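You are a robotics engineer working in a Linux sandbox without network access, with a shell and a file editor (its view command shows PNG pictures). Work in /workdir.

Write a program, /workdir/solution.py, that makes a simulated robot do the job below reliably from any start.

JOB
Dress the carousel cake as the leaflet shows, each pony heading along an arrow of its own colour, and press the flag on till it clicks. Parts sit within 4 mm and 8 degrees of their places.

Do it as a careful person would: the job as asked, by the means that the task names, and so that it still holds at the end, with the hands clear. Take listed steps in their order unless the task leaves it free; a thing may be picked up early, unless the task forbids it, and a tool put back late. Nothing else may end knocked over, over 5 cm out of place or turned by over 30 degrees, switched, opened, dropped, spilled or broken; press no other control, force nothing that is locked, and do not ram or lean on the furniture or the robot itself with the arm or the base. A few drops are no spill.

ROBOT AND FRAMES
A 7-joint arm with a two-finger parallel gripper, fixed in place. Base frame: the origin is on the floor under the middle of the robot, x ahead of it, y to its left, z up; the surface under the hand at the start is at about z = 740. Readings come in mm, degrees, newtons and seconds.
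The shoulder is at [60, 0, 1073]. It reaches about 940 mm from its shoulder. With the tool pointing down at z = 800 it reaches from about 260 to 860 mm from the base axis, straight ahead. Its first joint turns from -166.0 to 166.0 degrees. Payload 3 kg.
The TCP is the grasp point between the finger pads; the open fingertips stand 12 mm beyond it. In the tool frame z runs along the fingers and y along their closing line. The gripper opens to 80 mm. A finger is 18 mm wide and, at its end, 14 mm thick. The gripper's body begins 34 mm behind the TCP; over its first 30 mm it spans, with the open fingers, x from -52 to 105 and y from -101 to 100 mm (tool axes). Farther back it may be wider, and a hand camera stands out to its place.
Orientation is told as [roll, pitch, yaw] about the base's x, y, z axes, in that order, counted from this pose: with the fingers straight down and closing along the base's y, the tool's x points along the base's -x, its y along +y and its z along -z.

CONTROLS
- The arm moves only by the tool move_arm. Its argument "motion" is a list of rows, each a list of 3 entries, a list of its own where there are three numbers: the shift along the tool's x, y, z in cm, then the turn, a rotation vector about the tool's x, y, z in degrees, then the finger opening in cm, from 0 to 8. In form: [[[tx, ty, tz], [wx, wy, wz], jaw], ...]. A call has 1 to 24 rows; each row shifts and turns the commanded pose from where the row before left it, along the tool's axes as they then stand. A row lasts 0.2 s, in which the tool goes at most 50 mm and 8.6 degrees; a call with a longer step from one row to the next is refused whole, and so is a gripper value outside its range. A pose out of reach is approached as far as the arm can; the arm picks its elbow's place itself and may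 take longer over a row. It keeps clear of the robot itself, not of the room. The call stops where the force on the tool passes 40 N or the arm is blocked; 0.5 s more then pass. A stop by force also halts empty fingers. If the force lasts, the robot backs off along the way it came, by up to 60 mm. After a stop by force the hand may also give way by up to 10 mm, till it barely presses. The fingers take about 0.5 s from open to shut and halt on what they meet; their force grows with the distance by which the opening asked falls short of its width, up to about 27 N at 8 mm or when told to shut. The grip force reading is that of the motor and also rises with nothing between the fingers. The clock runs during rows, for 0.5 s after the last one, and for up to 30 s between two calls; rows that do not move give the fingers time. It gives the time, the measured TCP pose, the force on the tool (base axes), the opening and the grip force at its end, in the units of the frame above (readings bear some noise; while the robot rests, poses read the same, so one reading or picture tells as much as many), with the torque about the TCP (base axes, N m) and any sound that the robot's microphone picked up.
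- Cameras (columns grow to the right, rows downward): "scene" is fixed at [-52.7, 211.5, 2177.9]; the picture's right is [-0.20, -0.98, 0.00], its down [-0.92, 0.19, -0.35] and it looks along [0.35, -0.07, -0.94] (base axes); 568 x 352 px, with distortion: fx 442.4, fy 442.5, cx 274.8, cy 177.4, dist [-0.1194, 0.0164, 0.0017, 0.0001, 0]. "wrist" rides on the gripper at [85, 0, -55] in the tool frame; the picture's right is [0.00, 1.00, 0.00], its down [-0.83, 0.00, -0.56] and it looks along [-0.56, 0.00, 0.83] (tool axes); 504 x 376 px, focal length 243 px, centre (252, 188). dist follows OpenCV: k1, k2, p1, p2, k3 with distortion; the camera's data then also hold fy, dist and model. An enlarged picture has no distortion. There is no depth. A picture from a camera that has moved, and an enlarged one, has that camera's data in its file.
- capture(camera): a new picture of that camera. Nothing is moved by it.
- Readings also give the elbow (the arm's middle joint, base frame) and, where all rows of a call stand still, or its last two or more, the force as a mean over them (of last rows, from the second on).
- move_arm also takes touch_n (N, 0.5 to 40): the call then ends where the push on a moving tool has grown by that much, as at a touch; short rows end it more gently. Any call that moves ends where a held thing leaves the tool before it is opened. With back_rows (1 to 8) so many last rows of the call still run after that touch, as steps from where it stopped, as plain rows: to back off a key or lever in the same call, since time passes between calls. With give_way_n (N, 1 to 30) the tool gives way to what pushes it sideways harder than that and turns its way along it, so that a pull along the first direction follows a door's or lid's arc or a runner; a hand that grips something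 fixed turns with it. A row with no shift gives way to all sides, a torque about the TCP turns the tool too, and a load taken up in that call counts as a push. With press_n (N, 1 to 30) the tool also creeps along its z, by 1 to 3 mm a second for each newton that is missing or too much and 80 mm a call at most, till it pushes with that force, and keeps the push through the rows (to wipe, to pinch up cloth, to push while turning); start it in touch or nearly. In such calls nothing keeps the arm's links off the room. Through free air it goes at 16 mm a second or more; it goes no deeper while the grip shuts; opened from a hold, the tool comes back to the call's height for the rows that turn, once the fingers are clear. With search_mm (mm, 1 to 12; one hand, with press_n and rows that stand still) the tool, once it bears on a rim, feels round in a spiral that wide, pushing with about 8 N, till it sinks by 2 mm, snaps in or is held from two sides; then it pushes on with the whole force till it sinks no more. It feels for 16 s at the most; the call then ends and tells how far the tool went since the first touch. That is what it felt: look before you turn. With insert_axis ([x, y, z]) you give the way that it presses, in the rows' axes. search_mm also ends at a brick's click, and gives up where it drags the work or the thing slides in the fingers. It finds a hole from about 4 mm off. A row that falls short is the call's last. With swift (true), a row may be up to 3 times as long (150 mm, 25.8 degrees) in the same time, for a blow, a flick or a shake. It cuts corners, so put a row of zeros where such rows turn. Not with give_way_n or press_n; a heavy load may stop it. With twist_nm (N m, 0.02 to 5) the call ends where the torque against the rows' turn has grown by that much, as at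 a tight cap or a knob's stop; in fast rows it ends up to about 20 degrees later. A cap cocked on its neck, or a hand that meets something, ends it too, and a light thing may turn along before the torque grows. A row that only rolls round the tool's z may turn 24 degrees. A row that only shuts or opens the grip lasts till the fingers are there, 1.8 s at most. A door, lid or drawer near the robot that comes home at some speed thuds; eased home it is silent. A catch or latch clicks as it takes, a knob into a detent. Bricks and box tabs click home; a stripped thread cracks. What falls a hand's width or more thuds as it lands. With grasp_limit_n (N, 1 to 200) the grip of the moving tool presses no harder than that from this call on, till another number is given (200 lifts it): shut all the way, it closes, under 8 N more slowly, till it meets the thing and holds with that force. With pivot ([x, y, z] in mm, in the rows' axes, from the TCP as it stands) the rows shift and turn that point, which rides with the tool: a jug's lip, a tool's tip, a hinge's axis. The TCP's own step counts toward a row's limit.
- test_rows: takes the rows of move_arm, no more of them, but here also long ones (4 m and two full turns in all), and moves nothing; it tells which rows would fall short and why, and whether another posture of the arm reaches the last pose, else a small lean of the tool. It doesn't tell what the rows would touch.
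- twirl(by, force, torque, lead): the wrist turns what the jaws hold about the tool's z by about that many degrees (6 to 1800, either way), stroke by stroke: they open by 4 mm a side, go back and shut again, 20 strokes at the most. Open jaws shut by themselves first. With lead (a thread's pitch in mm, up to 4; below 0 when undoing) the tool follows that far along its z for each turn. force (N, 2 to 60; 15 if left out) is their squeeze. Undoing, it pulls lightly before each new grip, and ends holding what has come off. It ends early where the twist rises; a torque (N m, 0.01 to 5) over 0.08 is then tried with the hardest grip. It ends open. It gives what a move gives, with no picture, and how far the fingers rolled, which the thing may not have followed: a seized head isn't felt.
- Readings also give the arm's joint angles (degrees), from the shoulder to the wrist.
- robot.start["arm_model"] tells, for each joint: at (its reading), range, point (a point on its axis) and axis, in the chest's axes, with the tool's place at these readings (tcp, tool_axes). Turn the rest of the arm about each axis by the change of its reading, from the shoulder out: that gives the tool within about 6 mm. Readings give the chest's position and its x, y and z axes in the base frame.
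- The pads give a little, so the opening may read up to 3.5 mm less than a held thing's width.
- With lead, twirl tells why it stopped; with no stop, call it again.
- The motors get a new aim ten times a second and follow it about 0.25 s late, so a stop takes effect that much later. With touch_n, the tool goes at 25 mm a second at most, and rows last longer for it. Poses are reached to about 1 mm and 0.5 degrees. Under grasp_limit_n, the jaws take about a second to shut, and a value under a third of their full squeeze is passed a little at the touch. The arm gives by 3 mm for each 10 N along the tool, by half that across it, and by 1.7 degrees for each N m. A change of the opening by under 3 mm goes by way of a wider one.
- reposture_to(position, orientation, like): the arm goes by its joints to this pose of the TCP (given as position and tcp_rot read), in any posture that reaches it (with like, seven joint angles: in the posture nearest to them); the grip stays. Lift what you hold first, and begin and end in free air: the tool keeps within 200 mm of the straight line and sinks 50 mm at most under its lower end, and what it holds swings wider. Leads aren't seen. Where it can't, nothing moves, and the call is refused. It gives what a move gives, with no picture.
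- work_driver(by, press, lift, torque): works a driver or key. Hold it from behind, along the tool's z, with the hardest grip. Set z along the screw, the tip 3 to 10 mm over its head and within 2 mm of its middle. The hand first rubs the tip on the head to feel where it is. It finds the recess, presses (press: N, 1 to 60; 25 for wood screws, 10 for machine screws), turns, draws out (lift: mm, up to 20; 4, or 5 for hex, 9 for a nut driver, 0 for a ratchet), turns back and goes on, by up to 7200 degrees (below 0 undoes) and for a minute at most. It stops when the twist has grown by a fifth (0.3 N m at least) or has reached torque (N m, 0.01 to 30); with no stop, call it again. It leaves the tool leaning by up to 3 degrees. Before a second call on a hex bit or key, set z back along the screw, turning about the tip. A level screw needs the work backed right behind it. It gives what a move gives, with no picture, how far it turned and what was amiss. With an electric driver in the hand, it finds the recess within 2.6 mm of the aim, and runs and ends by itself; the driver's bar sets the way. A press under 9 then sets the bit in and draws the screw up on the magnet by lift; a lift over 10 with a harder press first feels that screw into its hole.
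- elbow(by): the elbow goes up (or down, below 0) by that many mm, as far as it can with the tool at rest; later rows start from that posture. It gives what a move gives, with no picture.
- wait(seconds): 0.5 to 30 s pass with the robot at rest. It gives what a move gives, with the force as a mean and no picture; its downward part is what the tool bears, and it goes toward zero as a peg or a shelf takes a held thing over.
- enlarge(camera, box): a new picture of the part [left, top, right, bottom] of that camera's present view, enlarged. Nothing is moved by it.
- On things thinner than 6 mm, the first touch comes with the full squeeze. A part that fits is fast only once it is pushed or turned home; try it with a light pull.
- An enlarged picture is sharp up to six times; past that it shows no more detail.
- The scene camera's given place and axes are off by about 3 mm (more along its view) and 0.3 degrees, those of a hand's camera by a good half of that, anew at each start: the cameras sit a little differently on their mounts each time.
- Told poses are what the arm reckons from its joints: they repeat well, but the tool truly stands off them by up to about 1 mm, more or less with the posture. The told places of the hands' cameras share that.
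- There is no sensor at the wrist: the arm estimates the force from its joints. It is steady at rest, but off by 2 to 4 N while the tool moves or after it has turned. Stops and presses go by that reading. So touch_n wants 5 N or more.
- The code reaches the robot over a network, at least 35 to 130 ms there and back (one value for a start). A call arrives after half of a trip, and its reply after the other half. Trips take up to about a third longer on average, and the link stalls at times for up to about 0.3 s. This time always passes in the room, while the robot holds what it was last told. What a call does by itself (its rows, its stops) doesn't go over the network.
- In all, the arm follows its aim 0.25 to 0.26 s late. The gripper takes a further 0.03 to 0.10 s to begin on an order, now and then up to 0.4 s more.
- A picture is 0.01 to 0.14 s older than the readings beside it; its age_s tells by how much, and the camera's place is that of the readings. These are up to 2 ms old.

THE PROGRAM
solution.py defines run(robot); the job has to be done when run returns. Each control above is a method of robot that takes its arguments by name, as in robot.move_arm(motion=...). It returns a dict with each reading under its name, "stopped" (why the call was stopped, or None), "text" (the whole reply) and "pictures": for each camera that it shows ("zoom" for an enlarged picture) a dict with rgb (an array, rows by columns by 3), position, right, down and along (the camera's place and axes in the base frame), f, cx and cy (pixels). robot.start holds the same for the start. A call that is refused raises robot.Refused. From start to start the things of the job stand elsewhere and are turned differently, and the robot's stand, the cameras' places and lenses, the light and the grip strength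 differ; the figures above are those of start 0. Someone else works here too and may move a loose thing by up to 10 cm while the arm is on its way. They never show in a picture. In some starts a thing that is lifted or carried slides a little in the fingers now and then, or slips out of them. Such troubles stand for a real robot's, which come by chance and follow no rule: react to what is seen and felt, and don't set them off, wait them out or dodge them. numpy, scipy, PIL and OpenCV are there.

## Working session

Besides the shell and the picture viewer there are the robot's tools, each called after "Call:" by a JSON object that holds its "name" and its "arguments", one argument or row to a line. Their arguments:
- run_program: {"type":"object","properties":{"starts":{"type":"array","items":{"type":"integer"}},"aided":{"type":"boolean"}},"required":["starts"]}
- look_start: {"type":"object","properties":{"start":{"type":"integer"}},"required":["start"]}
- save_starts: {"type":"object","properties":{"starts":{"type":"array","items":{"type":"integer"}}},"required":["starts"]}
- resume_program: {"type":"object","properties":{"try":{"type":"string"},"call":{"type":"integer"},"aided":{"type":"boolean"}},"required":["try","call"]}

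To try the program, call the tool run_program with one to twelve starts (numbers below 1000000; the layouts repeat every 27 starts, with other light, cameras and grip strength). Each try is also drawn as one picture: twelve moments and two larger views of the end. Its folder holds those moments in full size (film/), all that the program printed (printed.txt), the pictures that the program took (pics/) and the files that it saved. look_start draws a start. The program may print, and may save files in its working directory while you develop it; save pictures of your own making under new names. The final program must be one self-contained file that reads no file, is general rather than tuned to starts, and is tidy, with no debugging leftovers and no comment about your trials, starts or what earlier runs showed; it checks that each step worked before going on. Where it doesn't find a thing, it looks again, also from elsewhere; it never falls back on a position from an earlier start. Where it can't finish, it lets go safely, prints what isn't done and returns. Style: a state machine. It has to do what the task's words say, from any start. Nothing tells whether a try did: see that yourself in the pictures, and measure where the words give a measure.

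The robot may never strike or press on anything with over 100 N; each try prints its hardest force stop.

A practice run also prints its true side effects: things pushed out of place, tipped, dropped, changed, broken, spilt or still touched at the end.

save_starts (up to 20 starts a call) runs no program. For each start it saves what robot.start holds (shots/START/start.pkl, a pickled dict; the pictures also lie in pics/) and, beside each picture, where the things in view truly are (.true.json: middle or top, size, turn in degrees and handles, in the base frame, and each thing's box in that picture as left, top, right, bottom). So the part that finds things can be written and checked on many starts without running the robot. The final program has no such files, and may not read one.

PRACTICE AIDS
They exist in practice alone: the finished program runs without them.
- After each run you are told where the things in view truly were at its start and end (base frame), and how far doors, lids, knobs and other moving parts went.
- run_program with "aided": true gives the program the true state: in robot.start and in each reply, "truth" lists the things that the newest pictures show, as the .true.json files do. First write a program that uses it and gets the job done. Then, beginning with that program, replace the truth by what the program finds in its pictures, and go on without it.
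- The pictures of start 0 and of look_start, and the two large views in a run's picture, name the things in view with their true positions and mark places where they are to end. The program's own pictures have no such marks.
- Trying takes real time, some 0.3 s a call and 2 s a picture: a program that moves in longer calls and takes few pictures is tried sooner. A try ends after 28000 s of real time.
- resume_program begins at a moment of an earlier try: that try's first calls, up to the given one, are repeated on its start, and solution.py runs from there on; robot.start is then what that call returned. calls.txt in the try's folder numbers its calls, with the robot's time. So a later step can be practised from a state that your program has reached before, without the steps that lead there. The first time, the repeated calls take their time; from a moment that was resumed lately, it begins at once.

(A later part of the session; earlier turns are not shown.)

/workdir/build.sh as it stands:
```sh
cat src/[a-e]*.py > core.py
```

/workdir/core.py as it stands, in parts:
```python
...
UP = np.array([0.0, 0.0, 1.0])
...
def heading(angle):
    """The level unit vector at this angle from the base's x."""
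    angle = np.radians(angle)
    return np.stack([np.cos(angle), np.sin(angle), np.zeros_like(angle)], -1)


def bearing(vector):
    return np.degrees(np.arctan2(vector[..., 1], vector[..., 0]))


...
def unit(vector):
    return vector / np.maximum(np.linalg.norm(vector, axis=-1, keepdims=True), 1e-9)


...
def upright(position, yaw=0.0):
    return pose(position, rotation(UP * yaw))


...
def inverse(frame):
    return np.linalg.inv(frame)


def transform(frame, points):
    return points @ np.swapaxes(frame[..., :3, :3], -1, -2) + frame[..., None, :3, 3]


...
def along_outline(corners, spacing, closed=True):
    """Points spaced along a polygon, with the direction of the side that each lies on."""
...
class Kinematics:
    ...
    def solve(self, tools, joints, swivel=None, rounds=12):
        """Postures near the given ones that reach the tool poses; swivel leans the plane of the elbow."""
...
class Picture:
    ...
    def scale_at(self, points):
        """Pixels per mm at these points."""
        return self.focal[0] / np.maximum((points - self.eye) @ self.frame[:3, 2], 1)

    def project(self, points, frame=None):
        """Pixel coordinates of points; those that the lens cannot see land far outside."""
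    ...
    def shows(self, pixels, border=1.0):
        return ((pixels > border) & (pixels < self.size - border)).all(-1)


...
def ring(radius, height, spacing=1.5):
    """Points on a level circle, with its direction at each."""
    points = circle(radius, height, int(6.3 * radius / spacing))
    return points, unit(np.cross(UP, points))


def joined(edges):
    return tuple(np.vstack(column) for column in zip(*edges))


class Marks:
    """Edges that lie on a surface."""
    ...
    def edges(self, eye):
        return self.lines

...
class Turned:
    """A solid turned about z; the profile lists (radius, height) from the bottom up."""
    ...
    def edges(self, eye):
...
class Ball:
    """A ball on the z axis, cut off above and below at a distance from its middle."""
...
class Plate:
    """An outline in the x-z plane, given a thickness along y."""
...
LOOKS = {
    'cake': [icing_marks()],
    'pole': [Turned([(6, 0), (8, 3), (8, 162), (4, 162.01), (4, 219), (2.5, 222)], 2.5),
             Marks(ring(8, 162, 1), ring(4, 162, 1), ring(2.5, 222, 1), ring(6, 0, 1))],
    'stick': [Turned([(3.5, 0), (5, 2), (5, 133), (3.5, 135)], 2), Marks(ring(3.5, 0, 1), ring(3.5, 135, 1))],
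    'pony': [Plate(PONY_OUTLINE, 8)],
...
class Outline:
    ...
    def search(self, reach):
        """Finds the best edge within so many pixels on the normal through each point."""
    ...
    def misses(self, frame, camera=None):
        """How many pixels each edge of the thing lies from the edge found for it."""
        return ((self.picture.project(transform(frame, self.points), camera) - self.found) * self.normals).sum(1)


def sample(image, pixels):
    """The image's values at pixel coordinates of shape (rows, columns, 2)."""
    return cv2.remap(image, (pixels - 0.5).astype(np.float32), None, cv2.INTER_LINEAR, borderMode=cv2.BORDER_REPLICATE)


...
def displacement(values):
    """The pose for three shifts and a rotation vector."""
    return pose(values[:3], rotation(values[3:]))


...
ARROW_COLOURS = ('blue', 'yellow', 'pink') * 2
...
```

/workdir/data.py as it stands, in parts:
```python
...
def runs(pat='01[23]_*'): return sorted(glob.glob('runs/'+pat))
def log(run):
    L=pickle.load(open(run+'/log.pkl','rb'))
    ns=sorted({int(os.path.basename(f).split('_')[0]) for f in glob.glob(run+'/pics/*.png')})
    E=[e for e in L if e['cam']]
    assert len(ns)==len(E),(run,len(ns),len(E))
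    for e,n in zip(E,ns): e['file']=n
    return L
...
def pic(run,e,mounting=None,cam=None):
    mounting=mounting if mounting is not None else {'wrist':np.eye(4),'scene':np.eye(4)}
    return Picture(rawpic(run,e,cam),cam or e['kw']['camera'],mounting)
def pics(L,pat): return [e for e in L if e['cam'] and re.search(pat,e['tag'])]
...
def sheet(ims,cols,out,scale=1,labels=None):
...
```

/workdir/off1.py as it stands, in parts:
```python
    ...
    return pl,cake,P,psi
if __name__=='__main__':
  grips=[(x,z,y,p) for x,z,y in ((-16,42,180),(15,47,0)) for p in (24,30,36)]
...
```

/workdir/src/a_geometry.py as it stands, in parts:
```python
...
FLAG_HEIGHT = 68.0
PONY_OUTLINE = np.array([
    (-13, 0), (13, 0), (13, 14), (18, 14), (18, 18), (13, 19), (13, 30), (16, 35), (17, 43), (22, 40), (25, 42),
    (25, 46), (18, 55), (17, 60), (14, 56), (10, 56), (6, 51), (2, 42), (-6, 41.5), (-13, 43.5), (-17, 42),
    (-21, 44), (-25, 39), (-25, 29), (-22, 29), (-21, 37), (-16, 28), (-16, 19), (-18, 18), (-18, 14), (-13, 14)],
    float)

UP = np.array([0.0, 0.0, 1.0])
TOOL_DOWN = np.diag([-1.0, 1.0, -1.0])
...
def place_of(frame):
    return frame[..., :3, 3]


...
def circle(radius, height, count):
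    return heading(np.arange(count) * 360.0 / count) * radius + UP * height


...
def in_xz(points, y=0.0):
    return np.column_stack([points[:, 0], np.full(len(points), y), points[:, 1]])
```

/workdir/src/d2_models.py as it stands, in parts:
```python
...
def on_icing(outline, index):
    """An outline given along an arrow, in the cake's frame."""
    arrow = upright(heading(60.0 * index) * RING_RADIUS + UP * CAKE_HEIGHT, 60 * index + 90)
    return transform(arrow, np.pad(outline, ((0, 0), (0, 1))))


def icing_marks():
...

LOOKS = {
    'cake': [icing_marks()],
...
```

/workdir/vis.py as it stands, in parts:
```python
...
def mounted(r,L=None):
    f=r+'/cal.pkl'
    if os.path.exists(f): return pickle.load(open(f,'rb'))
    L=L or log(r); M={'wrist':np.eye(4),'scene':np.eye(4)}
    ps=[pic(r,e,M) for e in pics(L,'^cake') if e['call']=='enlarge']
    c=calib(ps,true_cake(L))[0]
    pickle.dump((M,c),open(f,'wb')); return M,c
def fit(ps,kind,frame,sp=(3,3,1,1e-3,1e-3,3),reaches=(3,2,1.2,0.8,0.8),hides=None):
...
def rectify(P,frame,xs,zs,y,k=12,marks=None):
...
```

View /tmp/a.png

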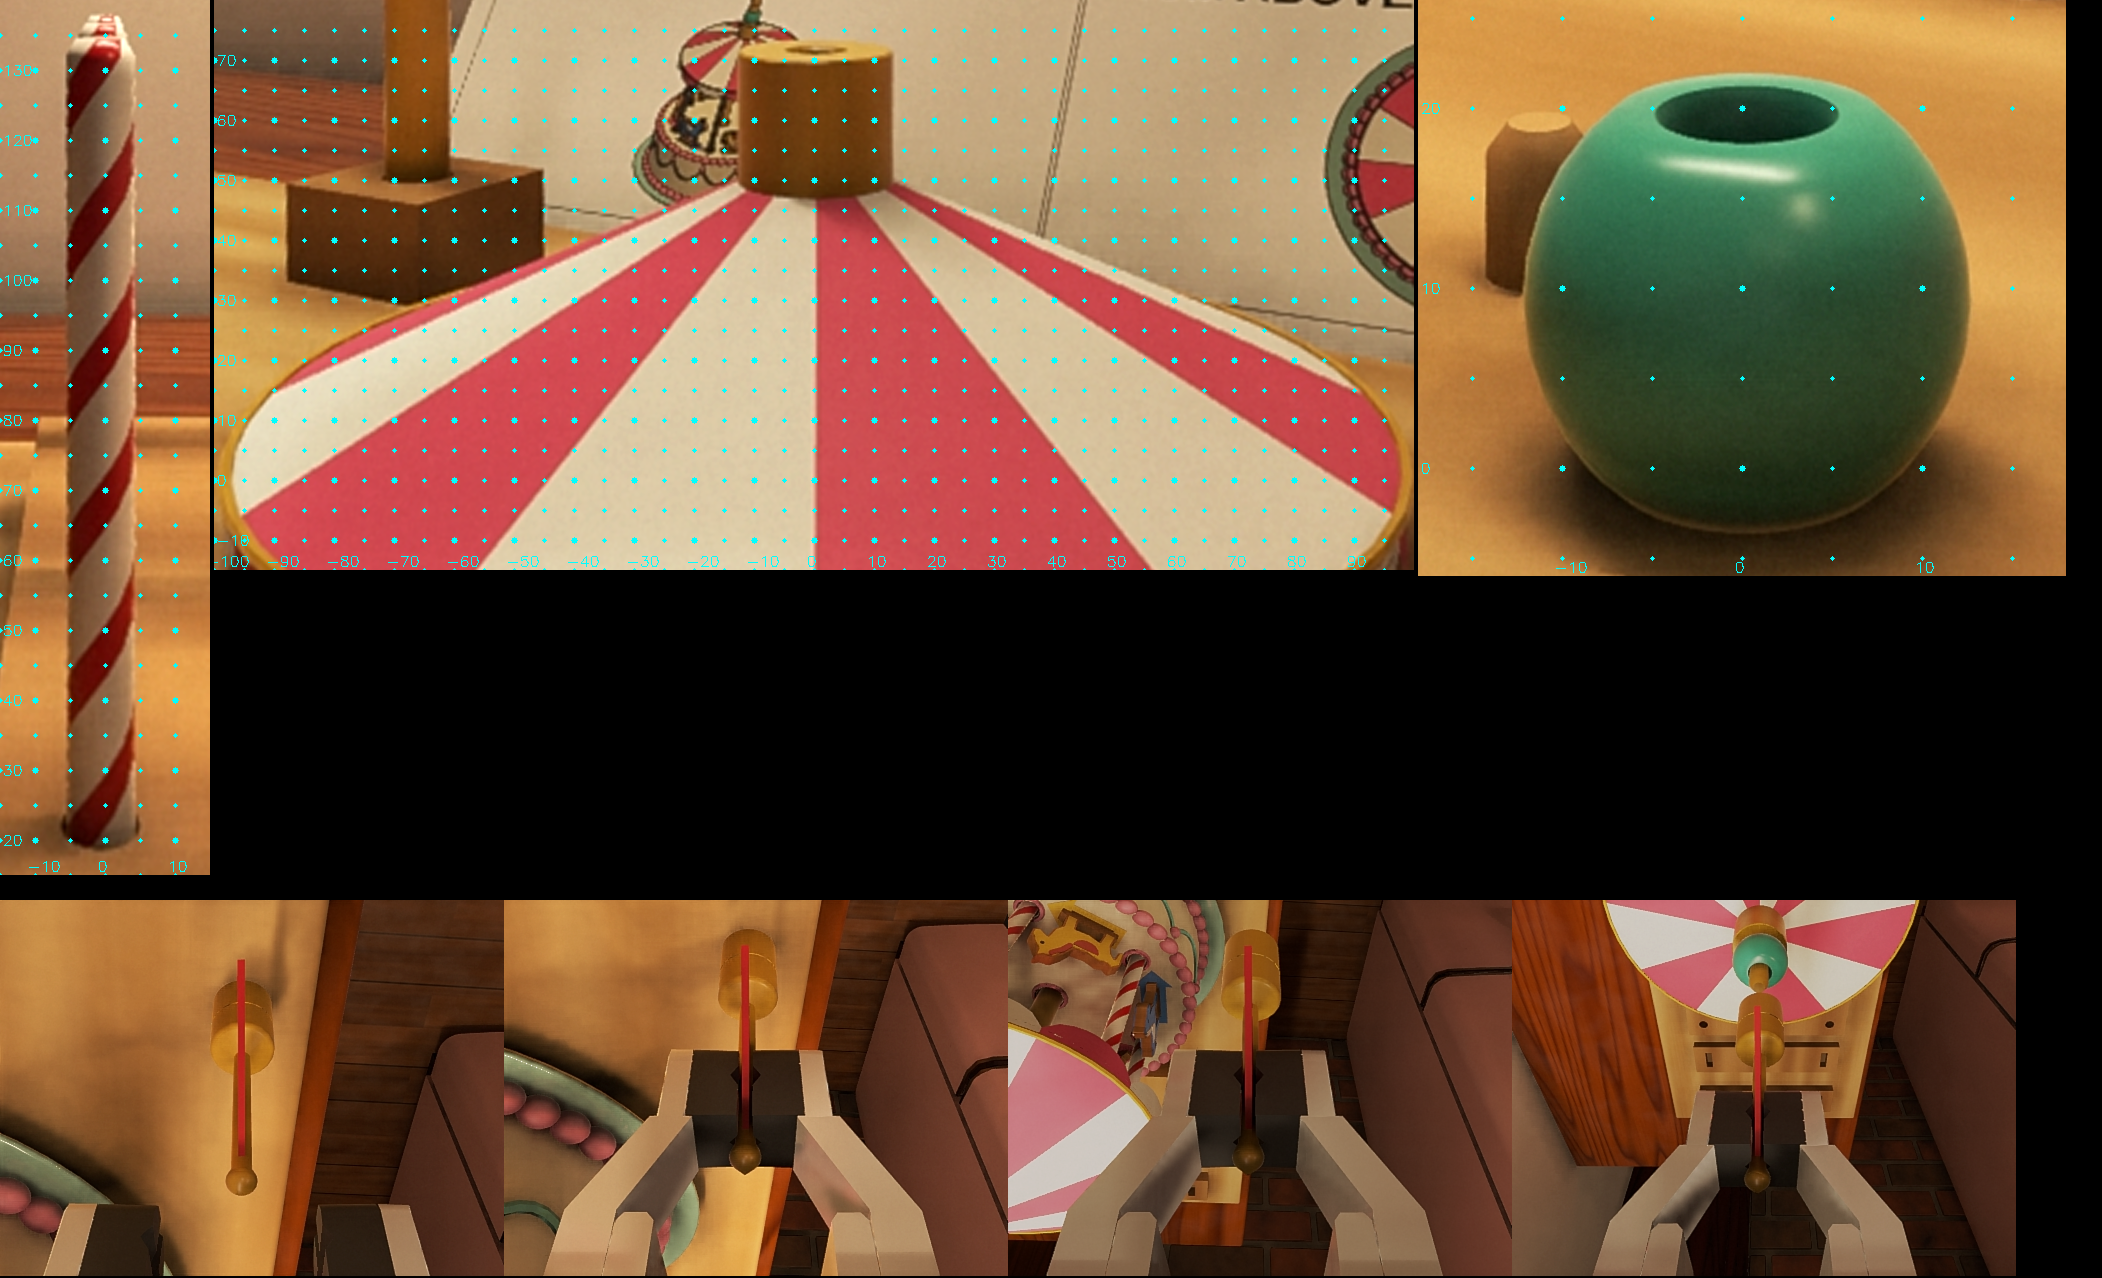

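```bash
cd /workdir; cat >> vis.py <<'E'
FLAGS={1:(375,-84,-118),2:(288,169,-86),3:(303,17,-99),6:(460,7,-140),10:(310,282,133),15:(369,209,-70),18:(392,264,128),20:(311,-102,-56),21:(437,188,73),25:(355,-39,168)}
def start_of(r): return int(r.split('start')[1])
def true_flag(r):
    if start_of(r) not in FLAGS: return None
    x,y,a=FLAGS[start_of(r)]; return upright(np.array([x,y,752.])-15*heading(float(a)),a)
E
cat > /tmp/s6.py <<'E'
import sys; sys.path.insert(0,'/workdir')
from vis import *
C=[]
for r in runs('01[234]_*'):
    f=true_flag(r)
    if f is None: continue
    L=log(r); M,c=mounted(r,L)
    for e in pics(L,'close|bead.*:pre|pole.*:pre|canopy.*:pre|side'):
        P=pic(r,e,M)
        if P.camera!='wrist': continue
        pts=transform(f,np.array([[0,0,0],[0,0,68],[38,0,54.]])); px=P.project(pts)
        if not P.shows(px,5).all(): continue
        d=unit(P.eye-pts[1]); s=P.scale_at(pts[1])*abs(d@f[:3,1])
        C.append((s,r,e['tag'],P,f)); C.sort(key=lambda c:-c[0]); C=C[:8]
print([c[:3] for c in C])
sheet([rectify(c[3],c[4],(-20,45),(-8,75),0,7) for c in C],4,'/tmp/a.png')
E
OMP_NUM_THREADS=1 python3 /tmp/s6.py
```

```text
[(np.float64(1.9579507566409937), 'runs/014_start18', 'bead:close-35'), (np.float64(1.0799562041011912), 'runs/013_start3', 'pole:pre'), (np.float64(1.0274865264157094), 'runs/012_start2', 'pole13:pre'), (np.float64(0.6064694627781579), 'runs/014_start18', 'bead:close-10'), (np.float64(0.5741226117867007), 'runs/013_start25', 'side3'), (np.float64(0.5714193054708139), 'runs/013_start18', 'side3'), (np.float64(0.4623947521773153), 'runs/014_start18', 'canopy:close-40'), (np.float64(0.4189525062381633), 'runs/013_start15', 'side3')]
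```

View /tmp/a.png

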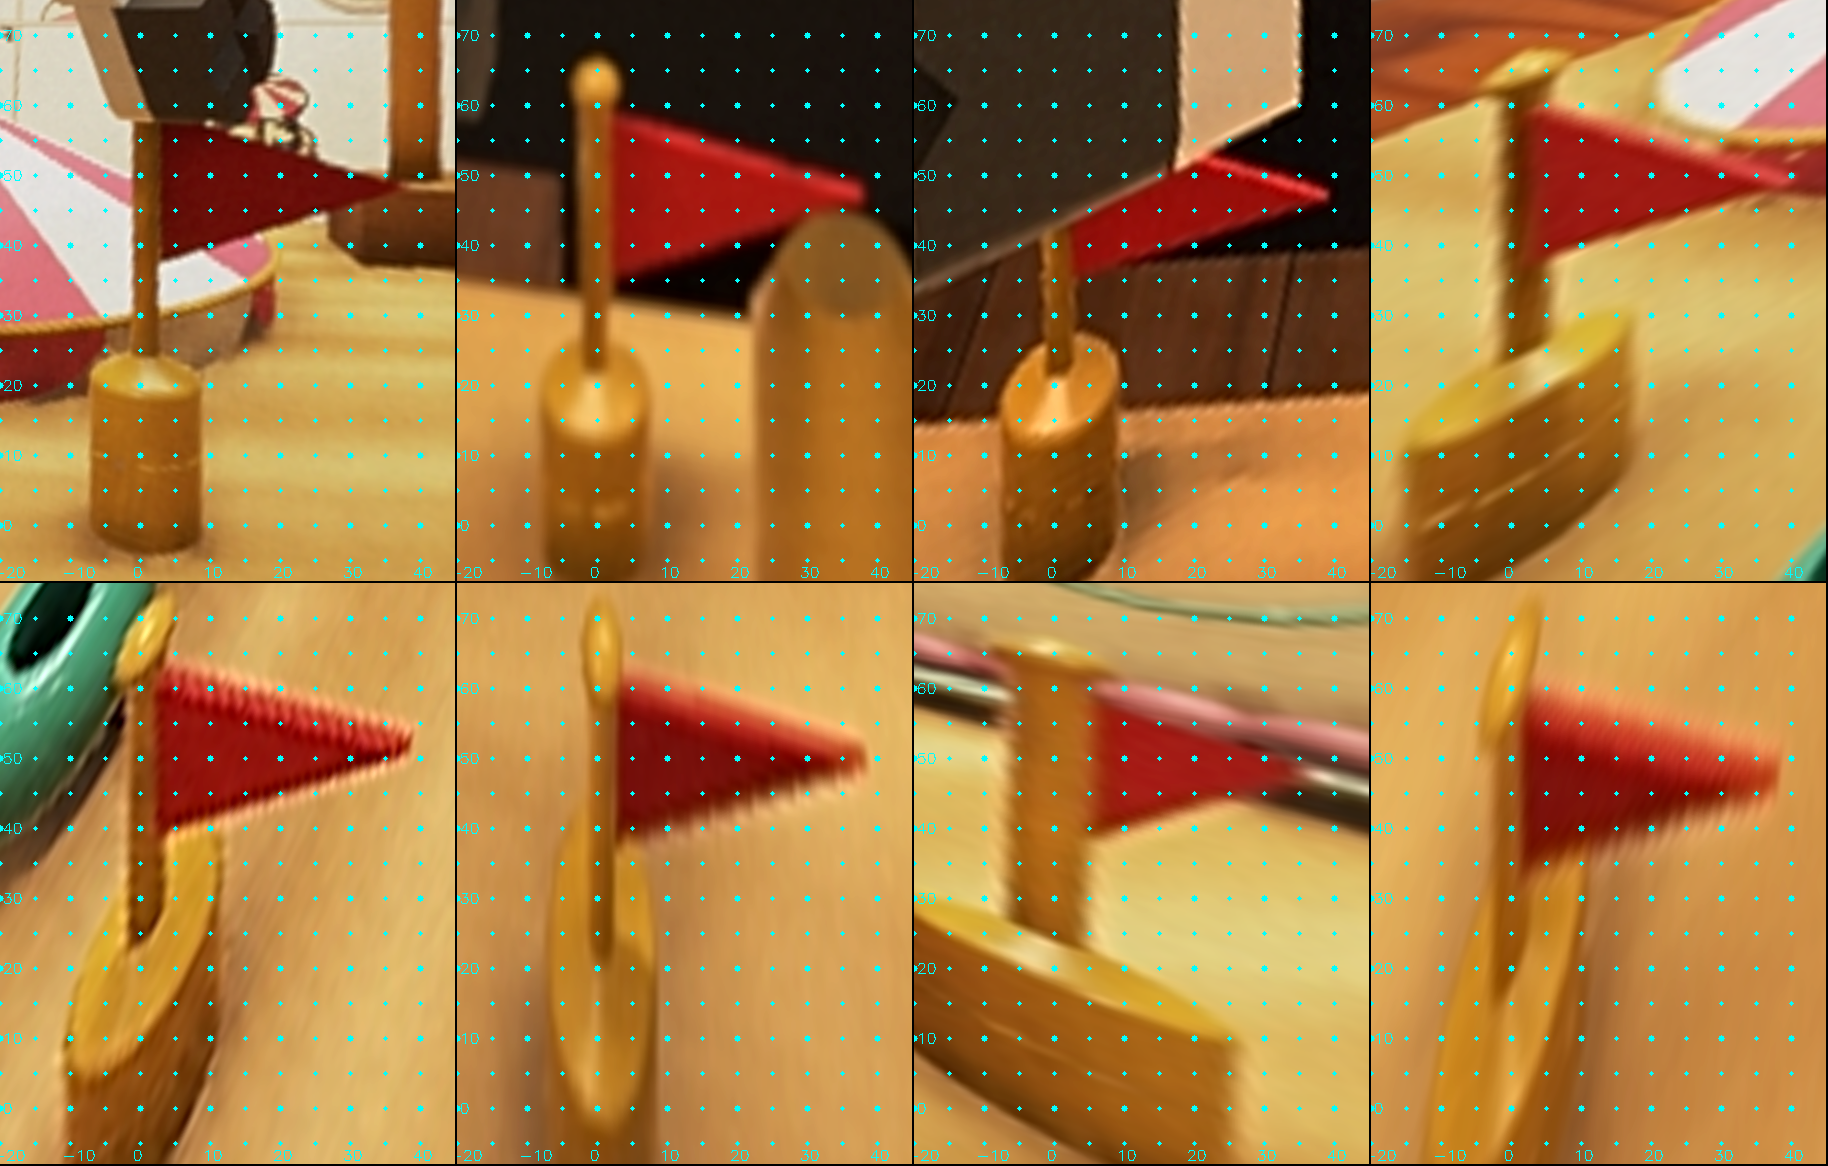

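```bash
cd /workdir; cat > dims.py <<'E'
from vis import *
import core,sys
from scipy.spatial import cKDTree
def helix(radius,pitch,phase,low,high):
    z=np.arange(low,high,1.0); a=(z-phase)*360/pitch
    lv=heading(a); return lv*radius+np.outer(z,UP), unit(np.cross(UP,lv)*radius*6.283/pitch+UP)
def spokes(d):
    E=[]
    for a in range(0,360,30):
        h=heading(float(a)); E.append(along_outline(np.array([h*16+UP*(d['hub']+(d['rimz']-d['hub'])*3/(d['rimr']-13)),h*d['rimr']+UP*d['rimz']]),4,False))
    return E
PV=[(-24.7,29.3),(-24.7,39),(-20.8,44),(-16.8,42.2),(-13,43.5),(-5.8,41.6),(2.8,42),(5.5,50),(9.4,55.4),(14,56.2),(16.5,59),(17.5,58.2),(17.9,54.5),(24.7,45.8),(24.7,41.8)]
def pony(d):
    top=[(d[f'x{i}'],d[f'z{i}']) for i in range(len(PV))]
    o=np.array([(-13,0),(13,0),(13,14),(17.8,14),(17.8,17.7),(13.8,19),(12.9,29.7),(16,35),(17,42.9),(22,39.9)]+top[::-1]+[(-22.3,29.3),(-20.7,37.2),(-17.6,34),(-16,28),(-16.5,20),(-17.8,17.7),(-17.8,14),(-13,14)])
    return [Plate(o,d['t'])]
B={
 'pole':(dict(r=8,rs=4,sh=162,rt=2.5,ht=219,top=222,rb=6,hb=3),lambda d:[Turned([(d['rb'],0),(d['r'],d['hb']),(d['r'],d['sh']),(d['rs'],d['sh']+.01),(d['rs'],d['ht']),(d['rt'],d['top'])],2.6),Marks(ring(d['r'],d['sh'],1),ring(d['rs'],d['sh'],1),ring(d['rt'],d['top'],1),ring(d['rb'],0,1))]),
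 'stick':(dict(r=5,rt=3.5,ht=133.2,top=135,rb=3.5,hb=2.1,pitch=22,p0=0,p1=8.8),lambda d:[Turned([(d['rb'],0),(d['r'],d['hb']),(d['r'],d['ht']),(d['rt'],d['top'])],2.1),Marks(ring(d['rb'],0,1.01),ring(d['rt'],d['top'],1.01),helix(d['r'],d['pitch'],d['p0'],4,132),helix(d['r'],d['pitch'],d['p1'],4,132))]),
 'canopy':(dict(rimr=90.5,rimz=14,hub=50,rh=13,top=72,hole=5),lambda d:[Turned([(d['rimr'],d['rimz']),(d['rh'],d['hub']),(d['rh'],d['top'])]),Marks(ring(d['rimr'],d['rimz'],4),ring(d['rh'],d['hub']),ring(d['rh'],d['top']),ring(d['hole'],d['top'],1),*spokes(d))]),
 'bead':(dict(r=12.3,c=10,hole=5,top=19.8),lambda d:[Ball(d['r'],d['c'],10),Marks(ring(d['hole'],d['top'],.7))]),
 'flag':(dict(r=8,h=21,h2=24.5,m=2,k=3.5,kz=64.5,lo=37.5,hi=60.5,tx=38,tz=49,t=1.5),lambda d:[Turned([(d['r'],0),(d['r'],d['h']),(d['m'],d['h2']),(d['m'],62)]),Ball(d['k'],d['kz']),Marks(ring(d['r'],0,1),ring(d['r'],d['h'],1),ring(d['m'],d['h2'],1)),Plate([(2,d['lo']),(d['tx'],d['tz']),(2,d['hi'])],d['t'])]),
 'pony':(dict(t=6.6,**{f'{a}{i}':p[j] for i,p in enumerate(PV) for j,a in enumerate('xz')}),pony)}
def bundle(kind,items,d,rounds=4,prior=1.0):
    make=B[kind][1]; keys=list(d); d0=dict(d)
    for it in range(rounds):
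        LOOKS[kind]=make(d); alt=[make({**d,k:d[k]+1e-3}) for k in keys]
        N=np.eye(len(keys))/prior**2; g=np.array([d[k]-d0[k] for k in keys])/prior**2; allr=[]
        for ps,f0,sp in items:
            f,v,O=fit(ps,kind,f0,sp,reaches=(2,1.2,.8,.6))
            rows=[]
            for o in O:
                if len(o.points)<10: continue
                o.search(2.5 if it<2 else 1.6)
                eye=transform(inverse(f),o.picture.eye[None])[0]; base=joined([p.edges(eye) for p in LOOKS[kind]])[0]
                idx=cKDTree(base).query(o.points)[1]; r0=o.misses(f); pts=o.points; J=[]
                for a in alt:
                    q=joined([p.edges(eye) for p in a])[0]
                    o.points=q[idx] if len(q)==len(base) else pts; j=(o.misses(f)-r0)/1e-3; J.append(np.where(np.abs(j)<100,j,0))
                o.points=pts
                K=[(o.misses(f@displacement(np.eye(6)[i]*sp[i]*1e-2))-r0)/1e-2 for i in range(6)]
                w=np.sqrt(0.1*o.strength/(1+(r0/0.8)**2)**1.5)/0.6
                rows.append(np.column_stack([*J,*K,r0])*w[:,None]); allr.append(r0)
            if not rows: continue
            A=np.vstack(rows); J,K,r=A[:,:len(keys)],A[:,len(keys):-1],A[:,-1]
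            KK=np.linalg.inv(K.T@K+np.eye(6)); N+=J.T@J-J.T@K@KK@K.T@J; g+=J.T@r-J.T@K@KK@(K.T@r+v/np.array(sp))
        st=-np.linalg.solve(N,g); d={k:d[k]+s for k,s in zip(keys,st)}
        print(it,'med',np.round(np.median(np.abs(np.concatenate(allr))),3),flush=True)
    print({k:round(float(x),2) for k,x in d.items()}); print('sd',np.round(np.sqrt(np.diag(np.linalg.inv(N))),2))
    return d
def gather(kind,tags,n,pat='01[234]_*'):
    items=[]
    for r in runs(pat):
        L=log(r); M,c=mounted(r,L)
        for t in tags:
            for e in [e for e in pics(L,f'^{kind}\\d*:{t}') if e['call']=='enlarge'][:n]:
                items.append(([pic(r,e,M)],e['extra']['frame'],(1,1,.4,1e-3,1e-3,1.) if t in('pre','close') else (1,1,.5,.5,.5,1.)))
    return items
if __name__=='__main__':
    kind=sys.argv[1]; d=dict(B[kind][0])
    if kind=='stick':
        items=gather(kind,['pre'],2); best=[]
        for p0 in np.arange(0,22,1.):
            LOOKS[kind]=B[kind][1]({**d,'p0':p0,'p1':p0+8.8}); sc=0
            for ps,f,sp in items[:6]:
                O=fit(ps,kind,f,sp,reaches=(2,1))[2]; sc+=np.mean(O[0].strength*np.exp(-O[0].misses(f)**2*0-((O[0].found-O[0].pixels)**2).sum(1)/2))
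            best.append((sc,p0))
        p0=max(best)[1]; print(p0,np.round([b[0] for b in best],2)); d.update(p0=p0,p1=p0+8.8); items+=gather(kind,['shut','lifted'],1)
    elif kind=='pony': items=gather(kind,['pre','shut','close'],4)
    elif kind=='flag':
        items=gather(kind,['pre','shut','lifted','above','placed'],1)
        for r,t in (('runs/014_start18','bead:close'),('runs/013_start3','pole:pre'),('runs/012_start2','pole13:pre')):
            L=log(r); M,c=mounted(r,L); items.append(([pic(r,e,M) for e in pics(L,t)],true_flag(r),(1,1,.4,1e-3,1e-3,2)))
    else: items=gather(kind,['pre','close','lifted','placed'] if kind!='bead' else ['pre','close'],2)
    bundle(kind,items,d,5,0.5 if kind=='pony' else 2.)
E
export OMP_NUM_THREADS=1; (for k in pole canopy bead; do echo $k; python3 dims.py $k 2>&1 | tail -4; done > /tmp/o1 &  for k in stick flag pony; do echo $k; python3 dims.py $k 2>&1| tail -8; done > /tmp/o2; wait); cat /tmp/o1 /tmp/o2
```

```text
pole
3 med 0.321
4 med 0.32
{'r': 7.91, 'rs': 3.96, 'sh': 161.6, 'rt': 2.48, 'ht': 218.6, 'top': 221.64, 'rb': 6.79, 'hb': 2.99}
sd [0.02 0.02 0.22 0.03 0.34 0.14 0.21 2.  ]
canopy
3 med 0.247
4 med 0.243
{'rimr': 90.85, 'rimz': 14.29, 'hub': 49.78, 'rh': 12.86, 'top': 71.54, 'hole': 5.12}
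sd [0.13 0.24 0.19 0.03 0.17 0.04]
bead
3 med 0.225
4 med 0.227
{'r': 12.44, 'c': 9.65, 'hole': 5.12, 'top': 19.7}
sd [0.03 0.23 0.01 0.21]
stick
 3.11 3.26 3.32 3.32 3.35 3.33 3.34 3.33]
0 med 0.57
1 med 0.564
2 med 0.537
3 med 0.539
4 med 0.529
{'r': 4.97, 'rt': 3.54, 'ht': 131.7, 'top': 134.32, 'rb': 3.5, 'hb': 2.1, 'pitch': 22.04, 'p0': 8.95, 'p1': 17.81}
sd [0.01 0.02 0.26 0.14 2.   2.   0.04 0.33 0.31]
flag
  File "/workdir/core.py", line 812, in <genexpr>
    colours = sum(sample(self.picture.opponent, line + side * beside) for side in (-1, 0, 1)) / 3
                  ~~~~~~^^^^^^^^^^^^^^^^^^^^^^^^^^^^^^^^^^^^^^^^^^^^^
  File "/workdir/core.py", line 830, in sample
    return cv2.remap(image, (pixels - 0.5).astype(np.float32), None, cv2.INTER_LINEAR, borderMode=cv2.BORDER_REPLICATE)
           ~~~~~~~~~^^^^^^^^^^^^^^^^^^^^^^^^^^^^^^^^^^^^^^^^^^^^^^^^^^^^^^^^^^^^^^^^^^^^^^^^^^^^^^^^^^^^^^^^^^^^^^^^^^^
cv2.error: OpenCV(4.12.0) /io/opencv/modules/imgproc/src/imgwarp.cpp:1703: error: (-215:Assertion failed) !_map1.empty() in function 'remap'

pony
1 med 0.576
2 med 0.462
3 med 0.396
4 med 0.37
{'t': 6.45, 'x0': -24.97, 'z0': 29.38, 'x1': -24.79, 'z1': 39.56, 'x2': -21.25, 'z2': 44.02, 'x3': -16.89, 'z3': 42.01, 'x4': -13.0, 'z4': 43.39, 'x5': -6.18, 'z5': 41.58, 'x6': 2.47, 'z6': 41.71, 'x7': 5.23, 'z7': 49.92, 'x8': 9.04, 'z8': 55.49, 'x9': 13.97, 'z9': 56.43, 'x10': 16.24, 'z10': 59.12, 'x11': 17.57, 'z11': 58.27, 'x12': 18.02, 'z12': 54.38, 'x13': 24.94, 'z13': 45.42, 'x14': 24.68, 'z14': 42.17}
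sd [0.01 0.04 0.2  0.04 0.08 0.04 0.07 0.04 0.07 0.04 0.07 0.34 0.09 0.04
 0.09 0.19 0.32 0.03 0.07 0.03 0.07 0.03 0.08 0.03 0.08 0.03 0.1  0.03
 0.09 0.04 0.26]
```

```bash
cd /workdir; python3 - <<'E'
s=open('dims.py').read()
s=s.replace("pitch=22,p0=0,p1=8.8","pitch=44,p0=0,p1=8.8").replace("helix(d['r'],d['pitch'],d['p0'],4,132),helix(d['r'],d['pitch'],d['p1'],4,132)","*[helix(d['r'],d['pitch'],d[k]+h*d['pitch'],4,132) for k in ('p0','p1') for h in (0,.5)]")
s=s.replace("z=np.arange(low,high,1.0)","z=np.arange(low,high,2.0)")
open('dims.py','w').write(s)
p='src/d3_fitting.py'; s=open(p).read()
s=s.replace('''    return cv2.remap(image, (pixels''','''    if not pixels.size:
        return np.zeros(pixels.shape[:2] + image.shape[2:], np.float32)
    return cv2.remap(image, (pixels''')
open(p,'w').write(s)
E
sh build.sh; export OMP_NUM_THREADS=1; (python3 dims.py stick 2>&1 | tail -8 > /tmp/o1 & python3 dims.py flag 2>&1| tail -8 > /tmp/o2; wait); cat /tmp/o1 /tmp/o2
```

```text
 3.16 3.09 3.04 3.16 3.07 3.09 3.26 3.05]
0 med 0.551
1 med 0.536
2 med 0.51
3 med 0.487
4 med 0.417
{'r': 4.95, 'rt': 3.54, 'ht': 131.48, 'top': 134.19, 'rb': 3.5, 'hb': 2.1, 'pitch': 42.14, 'p0': 11.78, 'p1': 19.39}
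sd [0.01 0.02 0.27 0.14 2.   2.   0.07 0.32 0.3 ]
0 med 0.483
1 med 0.437
2 med 0.42
3 med 0.424
4 med 0.417
{'r': 7.9, 'h': 21.01, 'h2': 24.52, 'm': 1.93, 'k': 3.38, 'kz': 64.22, 'lo': 37.13, 'hi': 60.25, 'tx': 37.89, 'tz': 48.38, 't': 1.27}
sd [0.03 0.11 0.17 0.02 0.05 0.13 0.3  0.23 0.22 0.28 0.03]
```

```bash
cd /workdir; cat > /tmp/s7.py <<'E'
import sys; sys.path.insert(0,'/workdir')
from vis import *
ims=[]; pts=[]
for r,t in (('runs/014_start18','stick.*close'),('runs/012_start2','stick.*:pre'),('runs/013_start15','stick.*:pre'),('runs/013_start3','stick.*:pre')):
    L=log(r); M,c=mounted(r,L)
    for e in [e for e in pics(L,t) if e['call']=='enlarge'][:3:2]:
        P=pic(r,e,M); f=fit([P],'stick',e['extra']['frame'],(1,1,.2,1e-3,1e-3,1e-3))[0]
        b=bearing(transform(inverse(f),P.eye[None])[0])
        A,Z=np.meshgrid(b+np.arange(-70,70,1.),np.arange(135,15,-.2))
        px=P.project(transform(f,(heading(A)*5+Z[...,None]*UP).reshape(-1,3))).reshape(A.shape+(2,))
        im=sample(P.rgb,px); ims.append(im)
        red=(im[...,0]>1.8*im[...,1].astype(float))
        best=max(((abs(np.mean((red-red.mean())*np.exp(2j*np.pi*(Z-A/360*p*n)/p))),p,n) for p in np.arange(15,30,.1) for n in (1,2,3)))
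        p,n=best[1:]; ph=np.angle(np.mean((red-red.mean())*np.exp(2j*np.pi*(Z-A/360*p*n)/p)))/2/np.pi*p
        print(r,round(b),np.round(best,2),'centre phase',round(ph,2),'red',red.mean().round(3))
sheet(ims,len(ims),'/tmp/a.png')
E
OMP_NUM_THREADS=1 python3 /tmp/s7.py
```

```text
runs/014_start18 -90 [ 0.27 20.8   2.  ] centre phase -3.21 red 0.34
runs/012_start2 -1 [ 0.28 21.2   2.  ] centre phase -6.89 red 0.354
runs/012_start2 29 [ 0.29 21.3   2.  ] centre phase -7.78 red 0.378
runs/013_start15 -30 [ 0.27 21.    2.  ] centre phase -4.09 red 0.331
runs/013_start15 1 [ 0.28 21.    2.  ] centre phase -4.02 red 0.35
runs/013_start3 0 [ 0.25 20.7   2.  ] centre phase -2.1 red 0.3
runs/013_start3 -1 [ 0.26 20.6   2.  ] centre phase -1.42 red 0.323
```

View /tmp/a.png

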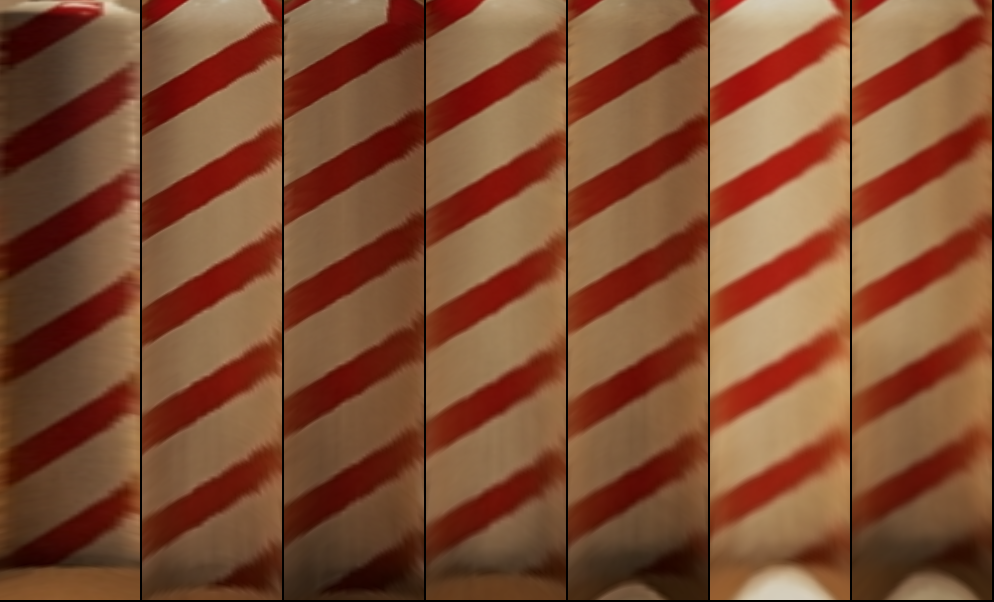

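```bash
cd /workdir; python3 - <<'E'
s=open('dims.py').read()
s=s.replace("pitch=44,p0=0,p1=8.8","pitch=42,p0=13.2,p1=20.8").replace("ht=133.2,top=135","ht=132,top=134.6")
i=s.index("items=gather(kind,['pre'],2); best=[]"); j=s.index("    elif kind=='pony'")
s=s[:i]+"items=gather(kind,['pre','shut','lifted','above','close'],2)\n"+s[j:]
s=s.replace("(1,1,.4,1e-3,1e-3,1.) if t in('pre','close') else (1,1,.5,.5,.5,1.)","(1,1,.4,1e-3,1e-3,1.) if t in('pre','close') else (1,1,.5,.5,.5,2.)")
s=s.replace("bundle(kind,items,d,5,","bundle(kind,items,d,9 if kind=='pony' else 5,").replace("gather(kind,['pre','shut','close'],4)","gather(kind,['pre','shut','close','above'],4)")
s=s.replace("PV=[(-24.7,29.3),(-24.7,39),(-20.8,44),(-16.8,42.2),(-13,43.5),(-5.8,41.6),(2.8,42),(5.5,50),(9.4,55.4),(14,56.2),(16.5,59),(17.5,58.2),(17.9,54.5),(24.7,45.8),(24.7,41.8)]","PV=[(-24.9,29.3),(-24.8,39.5),(-21.2,44),(-16.9,42.0),(-13,43.4),(-6.1,41.6),(2.5,41.7),(5.2,50),(9.1,55.5),(14,56.4),(16.3,59.1),(17.5,58.3),(18,54.4),(24.9,45.4),(24.7,42.1)]").replace("t=6.6","t=6.4")
open('dims.py','w').write(s)
E
export OMP_NUM_THREADS=1; (python3 dims.py stick 2>&1 | tail -8 > /tmp/o1 & python3 dims.py pony 2>&1| tail -8 > /tmp/o2; wait); cat /tmp/o1 /tmp/o2
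```

```text
0 med 0.457
1 med 0.452
2 med 0.443
3 med 0.437
4 med 0.438
{'r': 4.92, 'rt': 3.5, 'ht': 132.33, 'top': 135.14, 'rb': 3.25, 'hb': 2.16, 'pitch': 41.46, 'p0': 14.89, 'p1': 22.29}
sd [0.01 0.02 0.23 0.09 1.52 1.9  0.05 0.21 0.2 ]
5 med 0.346
6 med 0.346
7 med 0.346
8 med 0.345
{'t': 6.44, 'x0': -25.02, 'z0': 29.53, 'x1': -24.89, 'z1': 39.59, 'x2': -21.34, 'z2': 44.05, 'x3': -16.97, 'z3': 42.03, 'x4': -13.04, 'z4': 43.41, 'x5': -6.24, 'z5': 41.6, 'x6': 2.3, 'z6': 41.64, 'x7': 4.97, 'z7': 49.71, 'x8': 8.93, 'z8': 55.43, 'x9': 13.92, 'z9': 56.6, 'x10': 16.16, 'z10': 59.18, 'x11': 17.54, 'z11': 58.56, 'x12': 17.97, 'z12': 54.56, 'x13': 24.95, 'z13': 45.43, 'x14': 24.69, 'z14': 42.35}
sd [0.01 0.04 0.2  0.04 0.07 0.04 0.07 0.03 0.07 0.04 0.07 0.35 0.09 0.03
 0.07 0.16 0.29 0.03 0.06 0.03 0.06 0.03 0.07 0.03 0.06 0.03 0.1  0.03
 0.09 0.04 0.27]
```

```bash
cd /workdir; python3 - <<'E'
p='src/a_geometry.py'; s=open(p).read()
i=s.index("PONY_OUTLINE = "); j=s.index("UP = np.array")
s=s[:i]+'''PONY_OUTLINE = np.array([
    (-13, 0), (13, 0), (13, 14), (17.8, 14), (17.8, 17.7), (13.8, 19), (12.9, 29.7), (16, 35), (17, 42.9), (22, 39.9),
    (24.7, 42.3), (24.95, 45.4), (18, 54.5), (17.5, 58.5), (16.2, 59.2), (13.9, 56.6), (8.9, 55.4), (5, 49.7),
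    (2.3, 41.65), (-6.2, 41.6), (-13, 43.4), (-17, 42), (-21.3, 44.05), (-24.9, 39.6), (-25, 29.5), (-22.3, 29.3),
    (-20.7, 37.2), (-17.6, 34), (-16, 28), (-16.5, 20), (-17.8, 17.7), (-17.8, 14), (-13, 14)])

'''+s[j:]
open(p,'w').write(s)
p='src/d2_models.py'; s=open(p).read()
i=s.index("LOOKS = {")
s=s[:i]+'''def spiral(start):
    """One edge of a red stripe on a candy stick."""
    heights = np.arange(4.0, 132, 1.5)
    outward = heading((heights - start) * 360 / STRIPE_LEAD)
    return outward * 4.92 + np.outer(heights, UP), unit(np.cross(UP, outward) * 31 / STRIPE_LEAD + UP)


def on_roof(angles, radii):
    """Points on the canopy's cone."""
    return heading(angles) * radii[..., None] + UP * (49.8 - (radii[..., None] - 12.9) * 0.455)


STRIPE_LEAD = 41.5
LOOKS = {
    'cake': [icing_marks()],
    'pole': [Turned([(6.5, 0), (7.9, 3), (7.9, 161.8), (3.95, 161.81), (3.95, 218.8), (2.5, 221.8)], 2.5),
             Marks(ring(6.5, 0, 1), ring(7.9, 161.8, 0.7), ring(3.95, 161.8, 0.7), ring(2.5, 221.8, 0.5))],
    'stick': [Turned([(3.4, 0), (4.92, 2.3), (4.92, 132.3), (3.5, 135)], 2.5),
              Marks(ring(3.4, 0, 0.7), ring(3.5, 135, 0.4),
                    *[spiral(start + turn * STRIPE_LEAD) for start in (14.9, 22.3) for turn in (0, 0.5)])],
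    'pony': [Plate(PONY_OUTLINE, 6.44)],
    'canopy': [Turned([(90.85, 14.3), (12.9, 49.8), (12.9, 71.7)]),
               Marks(ring(90.85, 14.3, 5), ring(12.9, 49.8), ring(12.9, 71.7), ring(5.1, 71.7, 1),
                     *[along_outline(on_roof(np.full(2, angle), np.array([16, 90])), 5, closed=False)
                       for angle in np.arange(0.0, 360, 30)])],
    'bead': [Ball(12.45, 9.85, 10), Marks(ring(5.1, 19.85, 0.7))],
    'flag': [Turned([(7.9, 0), (7.9, 21), (1.95, 24.5), (1.95, 62)]), Ball(3.4, 64.3),
             Marks(ring(7.9, 0, 1), ring(7.9, 21, 1)), Plate([(2, 37.2), (37.9, 48.5), (2, 60.2)], 1.3)],
}
'''
open(p,'w').write(s)
E
sh build.sh; cat > /tmp/s8.py <<'E'
import sys; sys.path.insert(0,'/workdir')
from vis import *
import collections
D=collections.defaultdict(list)
def col(P,pts):
    px=P.project(pts); ok=P.shows(px,2)
    return np.median(sample(P.rgb.astype(np.float32),px[ok][None])[0],0) if ok.any() else None
for r in runs('01[234]_*'):
    L=log(r); M,c=mounted(r,L); T={}
    for e in pics(L,'start|look|cake|side'):
        for t in e['reply']['truth']: T[(t['name'],tuple(t['centre']))]=t
    T=list(T.values())
    for e in pics(L,'look|cake1|side'):
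        P=pic(r,e,M)
        def add(k,pts):
            v=col(P,pts)
            if v is not None: D[k].append(v)
        add('icing',transform(c,circle(40,78,12)))
        for i in range(6): add('arrow '+ARROW_COLOURS[i],transform(c,on_icing(np.array([(19,0.),(-17,0)]),i)))
        add('board',transform(c,np.array([(-125,y,0.) for y in range(-400,400,40)])))
        add('table',transform(c,np.array([(200,y,-12.) for y in range(0,400,40)])))
        for t in T:
            f=upright((*t['centre'][:2],t['foot_top_z'][0]),t['yaw']); n=t['name']
            if 'pony' in n:
                eye=transform(inverse(f),P.eye[None])[0]
                if abs(unit(eye)[1])>0.4: add(n,transform(f,in_xz(np.array([(8,33.),(10,38),(12,44),(-13,32),(4,30)]),4*np.sign(eye[1]))))
            if 'bead' in n: add(n,place_of(f)+UP*10+circle(8,0,8))
            if 'pole' in n: add(n,place_of(f)+np.outer(np.arange(40,160,10.),UP))
            if 'canopy' in n:
                for k in (15,45): add(f'canopy{k}',transform(f,on_roof(np.arange(k,360,60.),np.full(6,55.))))
        f=true_flag(r)
        if f is not None and abs(unit(transform(inverse(f),P.eye[None])[0])[1])>0.3: add('pennant',transform(f,in_xz(np.array([(8,49.),(14,49),(20,49)]))))
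for k,v in sorted(D.items()):
    v=np.array(v); l=np.log(v+6); m=l[:,0]+l[:,2]-2*l[:,1]; t=l[:,0]-l[:,2]; q=lambda a:np.round(np.percentile(a,[3,20,50,80,97]),2)
    print(f'{k:22s}{len(v):4d} rgb',np.median(v,0).round(),'m',q(m),'t',q(t),'R',q(v[:,0]).round())
E
OMP_NUM_THREADS=1 python3 /tmp/s8.py
```

```text
arrow blue             219 rgb [164. 186. 199.] m [-0.09 -0.08 -0.06 -0.03  0.  ] t [-0.42 -0.32 -0.21 -0.15 -0.06] R [ 74. 122. 164. 177. 200.]
arrow pink             203 rgb [215. 171. 171.] m [0.1  0.17 0.23 0.37 0.56] t [0.09 0.14 0.22 0.35 0.55] R [180. 203. 215. 228. 247.]
arrow yellow           192 rgb [216. 203. 139.] m [-0.68 -0.5  -0.29 -0.14 -0.07] t [0.15 0.23 0.41 0.71 0.97] R [180. 202. 216. 229. 247.]
blue pony biscuit       56 rgb [51. 51. 51.] m [-0.07 -0.03  0.01  0.04  0.08] t [-0.19 -0.1  -0.01  0.06  0.18] R [34. 42. 51. 59. 70.]
board                  153 rgb [190. 145.  77.] m [-0.41 -0.37 -0.31 -0.26 -0.2 ] t [0.56 0.76 0.86 0.94 1.01] R [137. 166. 190. 204. 225.]
canopy15                86 rgb [204.  87.  93.] m [0.53 0.68 0.89 1.08 1.15] t [0.45 0.6  0.74 0.9  1.02] R [158. 180. 204. 214. 232.]
canopy45                86 rgb [209. 200. 179.] m [-0.13 -0.1  -0.05 -0.02  0.01] t [0.02 0.06 0.13 0.27 0.4 ] R [170. 186. 209. 219. 237.]
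centre pole             86 rgb [144.  81.  21.] m [-0.84 -0.76 -0.67 -0.6  -0.5 ] t [1.31 1.65 1.73 1.82 1.95] R [ 98. 119. 144. 172. 191.]
icing                  116 rgb [217. 209. 198.] m [-0.16 -0.08 -0.01  0.    0.03] t [0.01 0.05 0.09 0.18 0.31] R [184. 205. 217. 231. 248.]
pennant                 11 rgb [141.  22.  13.] m [0.18 0.78 1.24 1.41 1.88] t [1.51 2.05 2.12 2.48 2.51] R [107. 122. 141. 163. 175.]
pink pony biscuit       34 rgb [124.  41.  33.] m [0.63 0.76 0.83 0.87 0.93] t [0.98 1.14 1.2  1.26 1.35] R [ 80.  96. 124. 140. 159.]
table                  124 rgb [142.  59.  20.] m [-0.23 -0.17 -0.12 -0.04  0.09] t [1.54 1.65 1.74 1.82 1.9 ] R [ 95. 121. 142. 155. 175.]
wooden bead             98 rgb [ 82. 134.  94.] m [-1.01 -0.94 -0.85 -0.65 -0.03] t [-0.36 -0.24 -0.18 -0.08  0.43] R [ 45.  57.  82. 103. 192.]
yellow pony biscuit     34 rgb [119.  65.  10.] m [-1.06 -1.   -0.92 -0.84 -0.75] t [1.82 1.87 2.01 2.1  2.21] R [ 74.  89. 119. 135. 160.]
```

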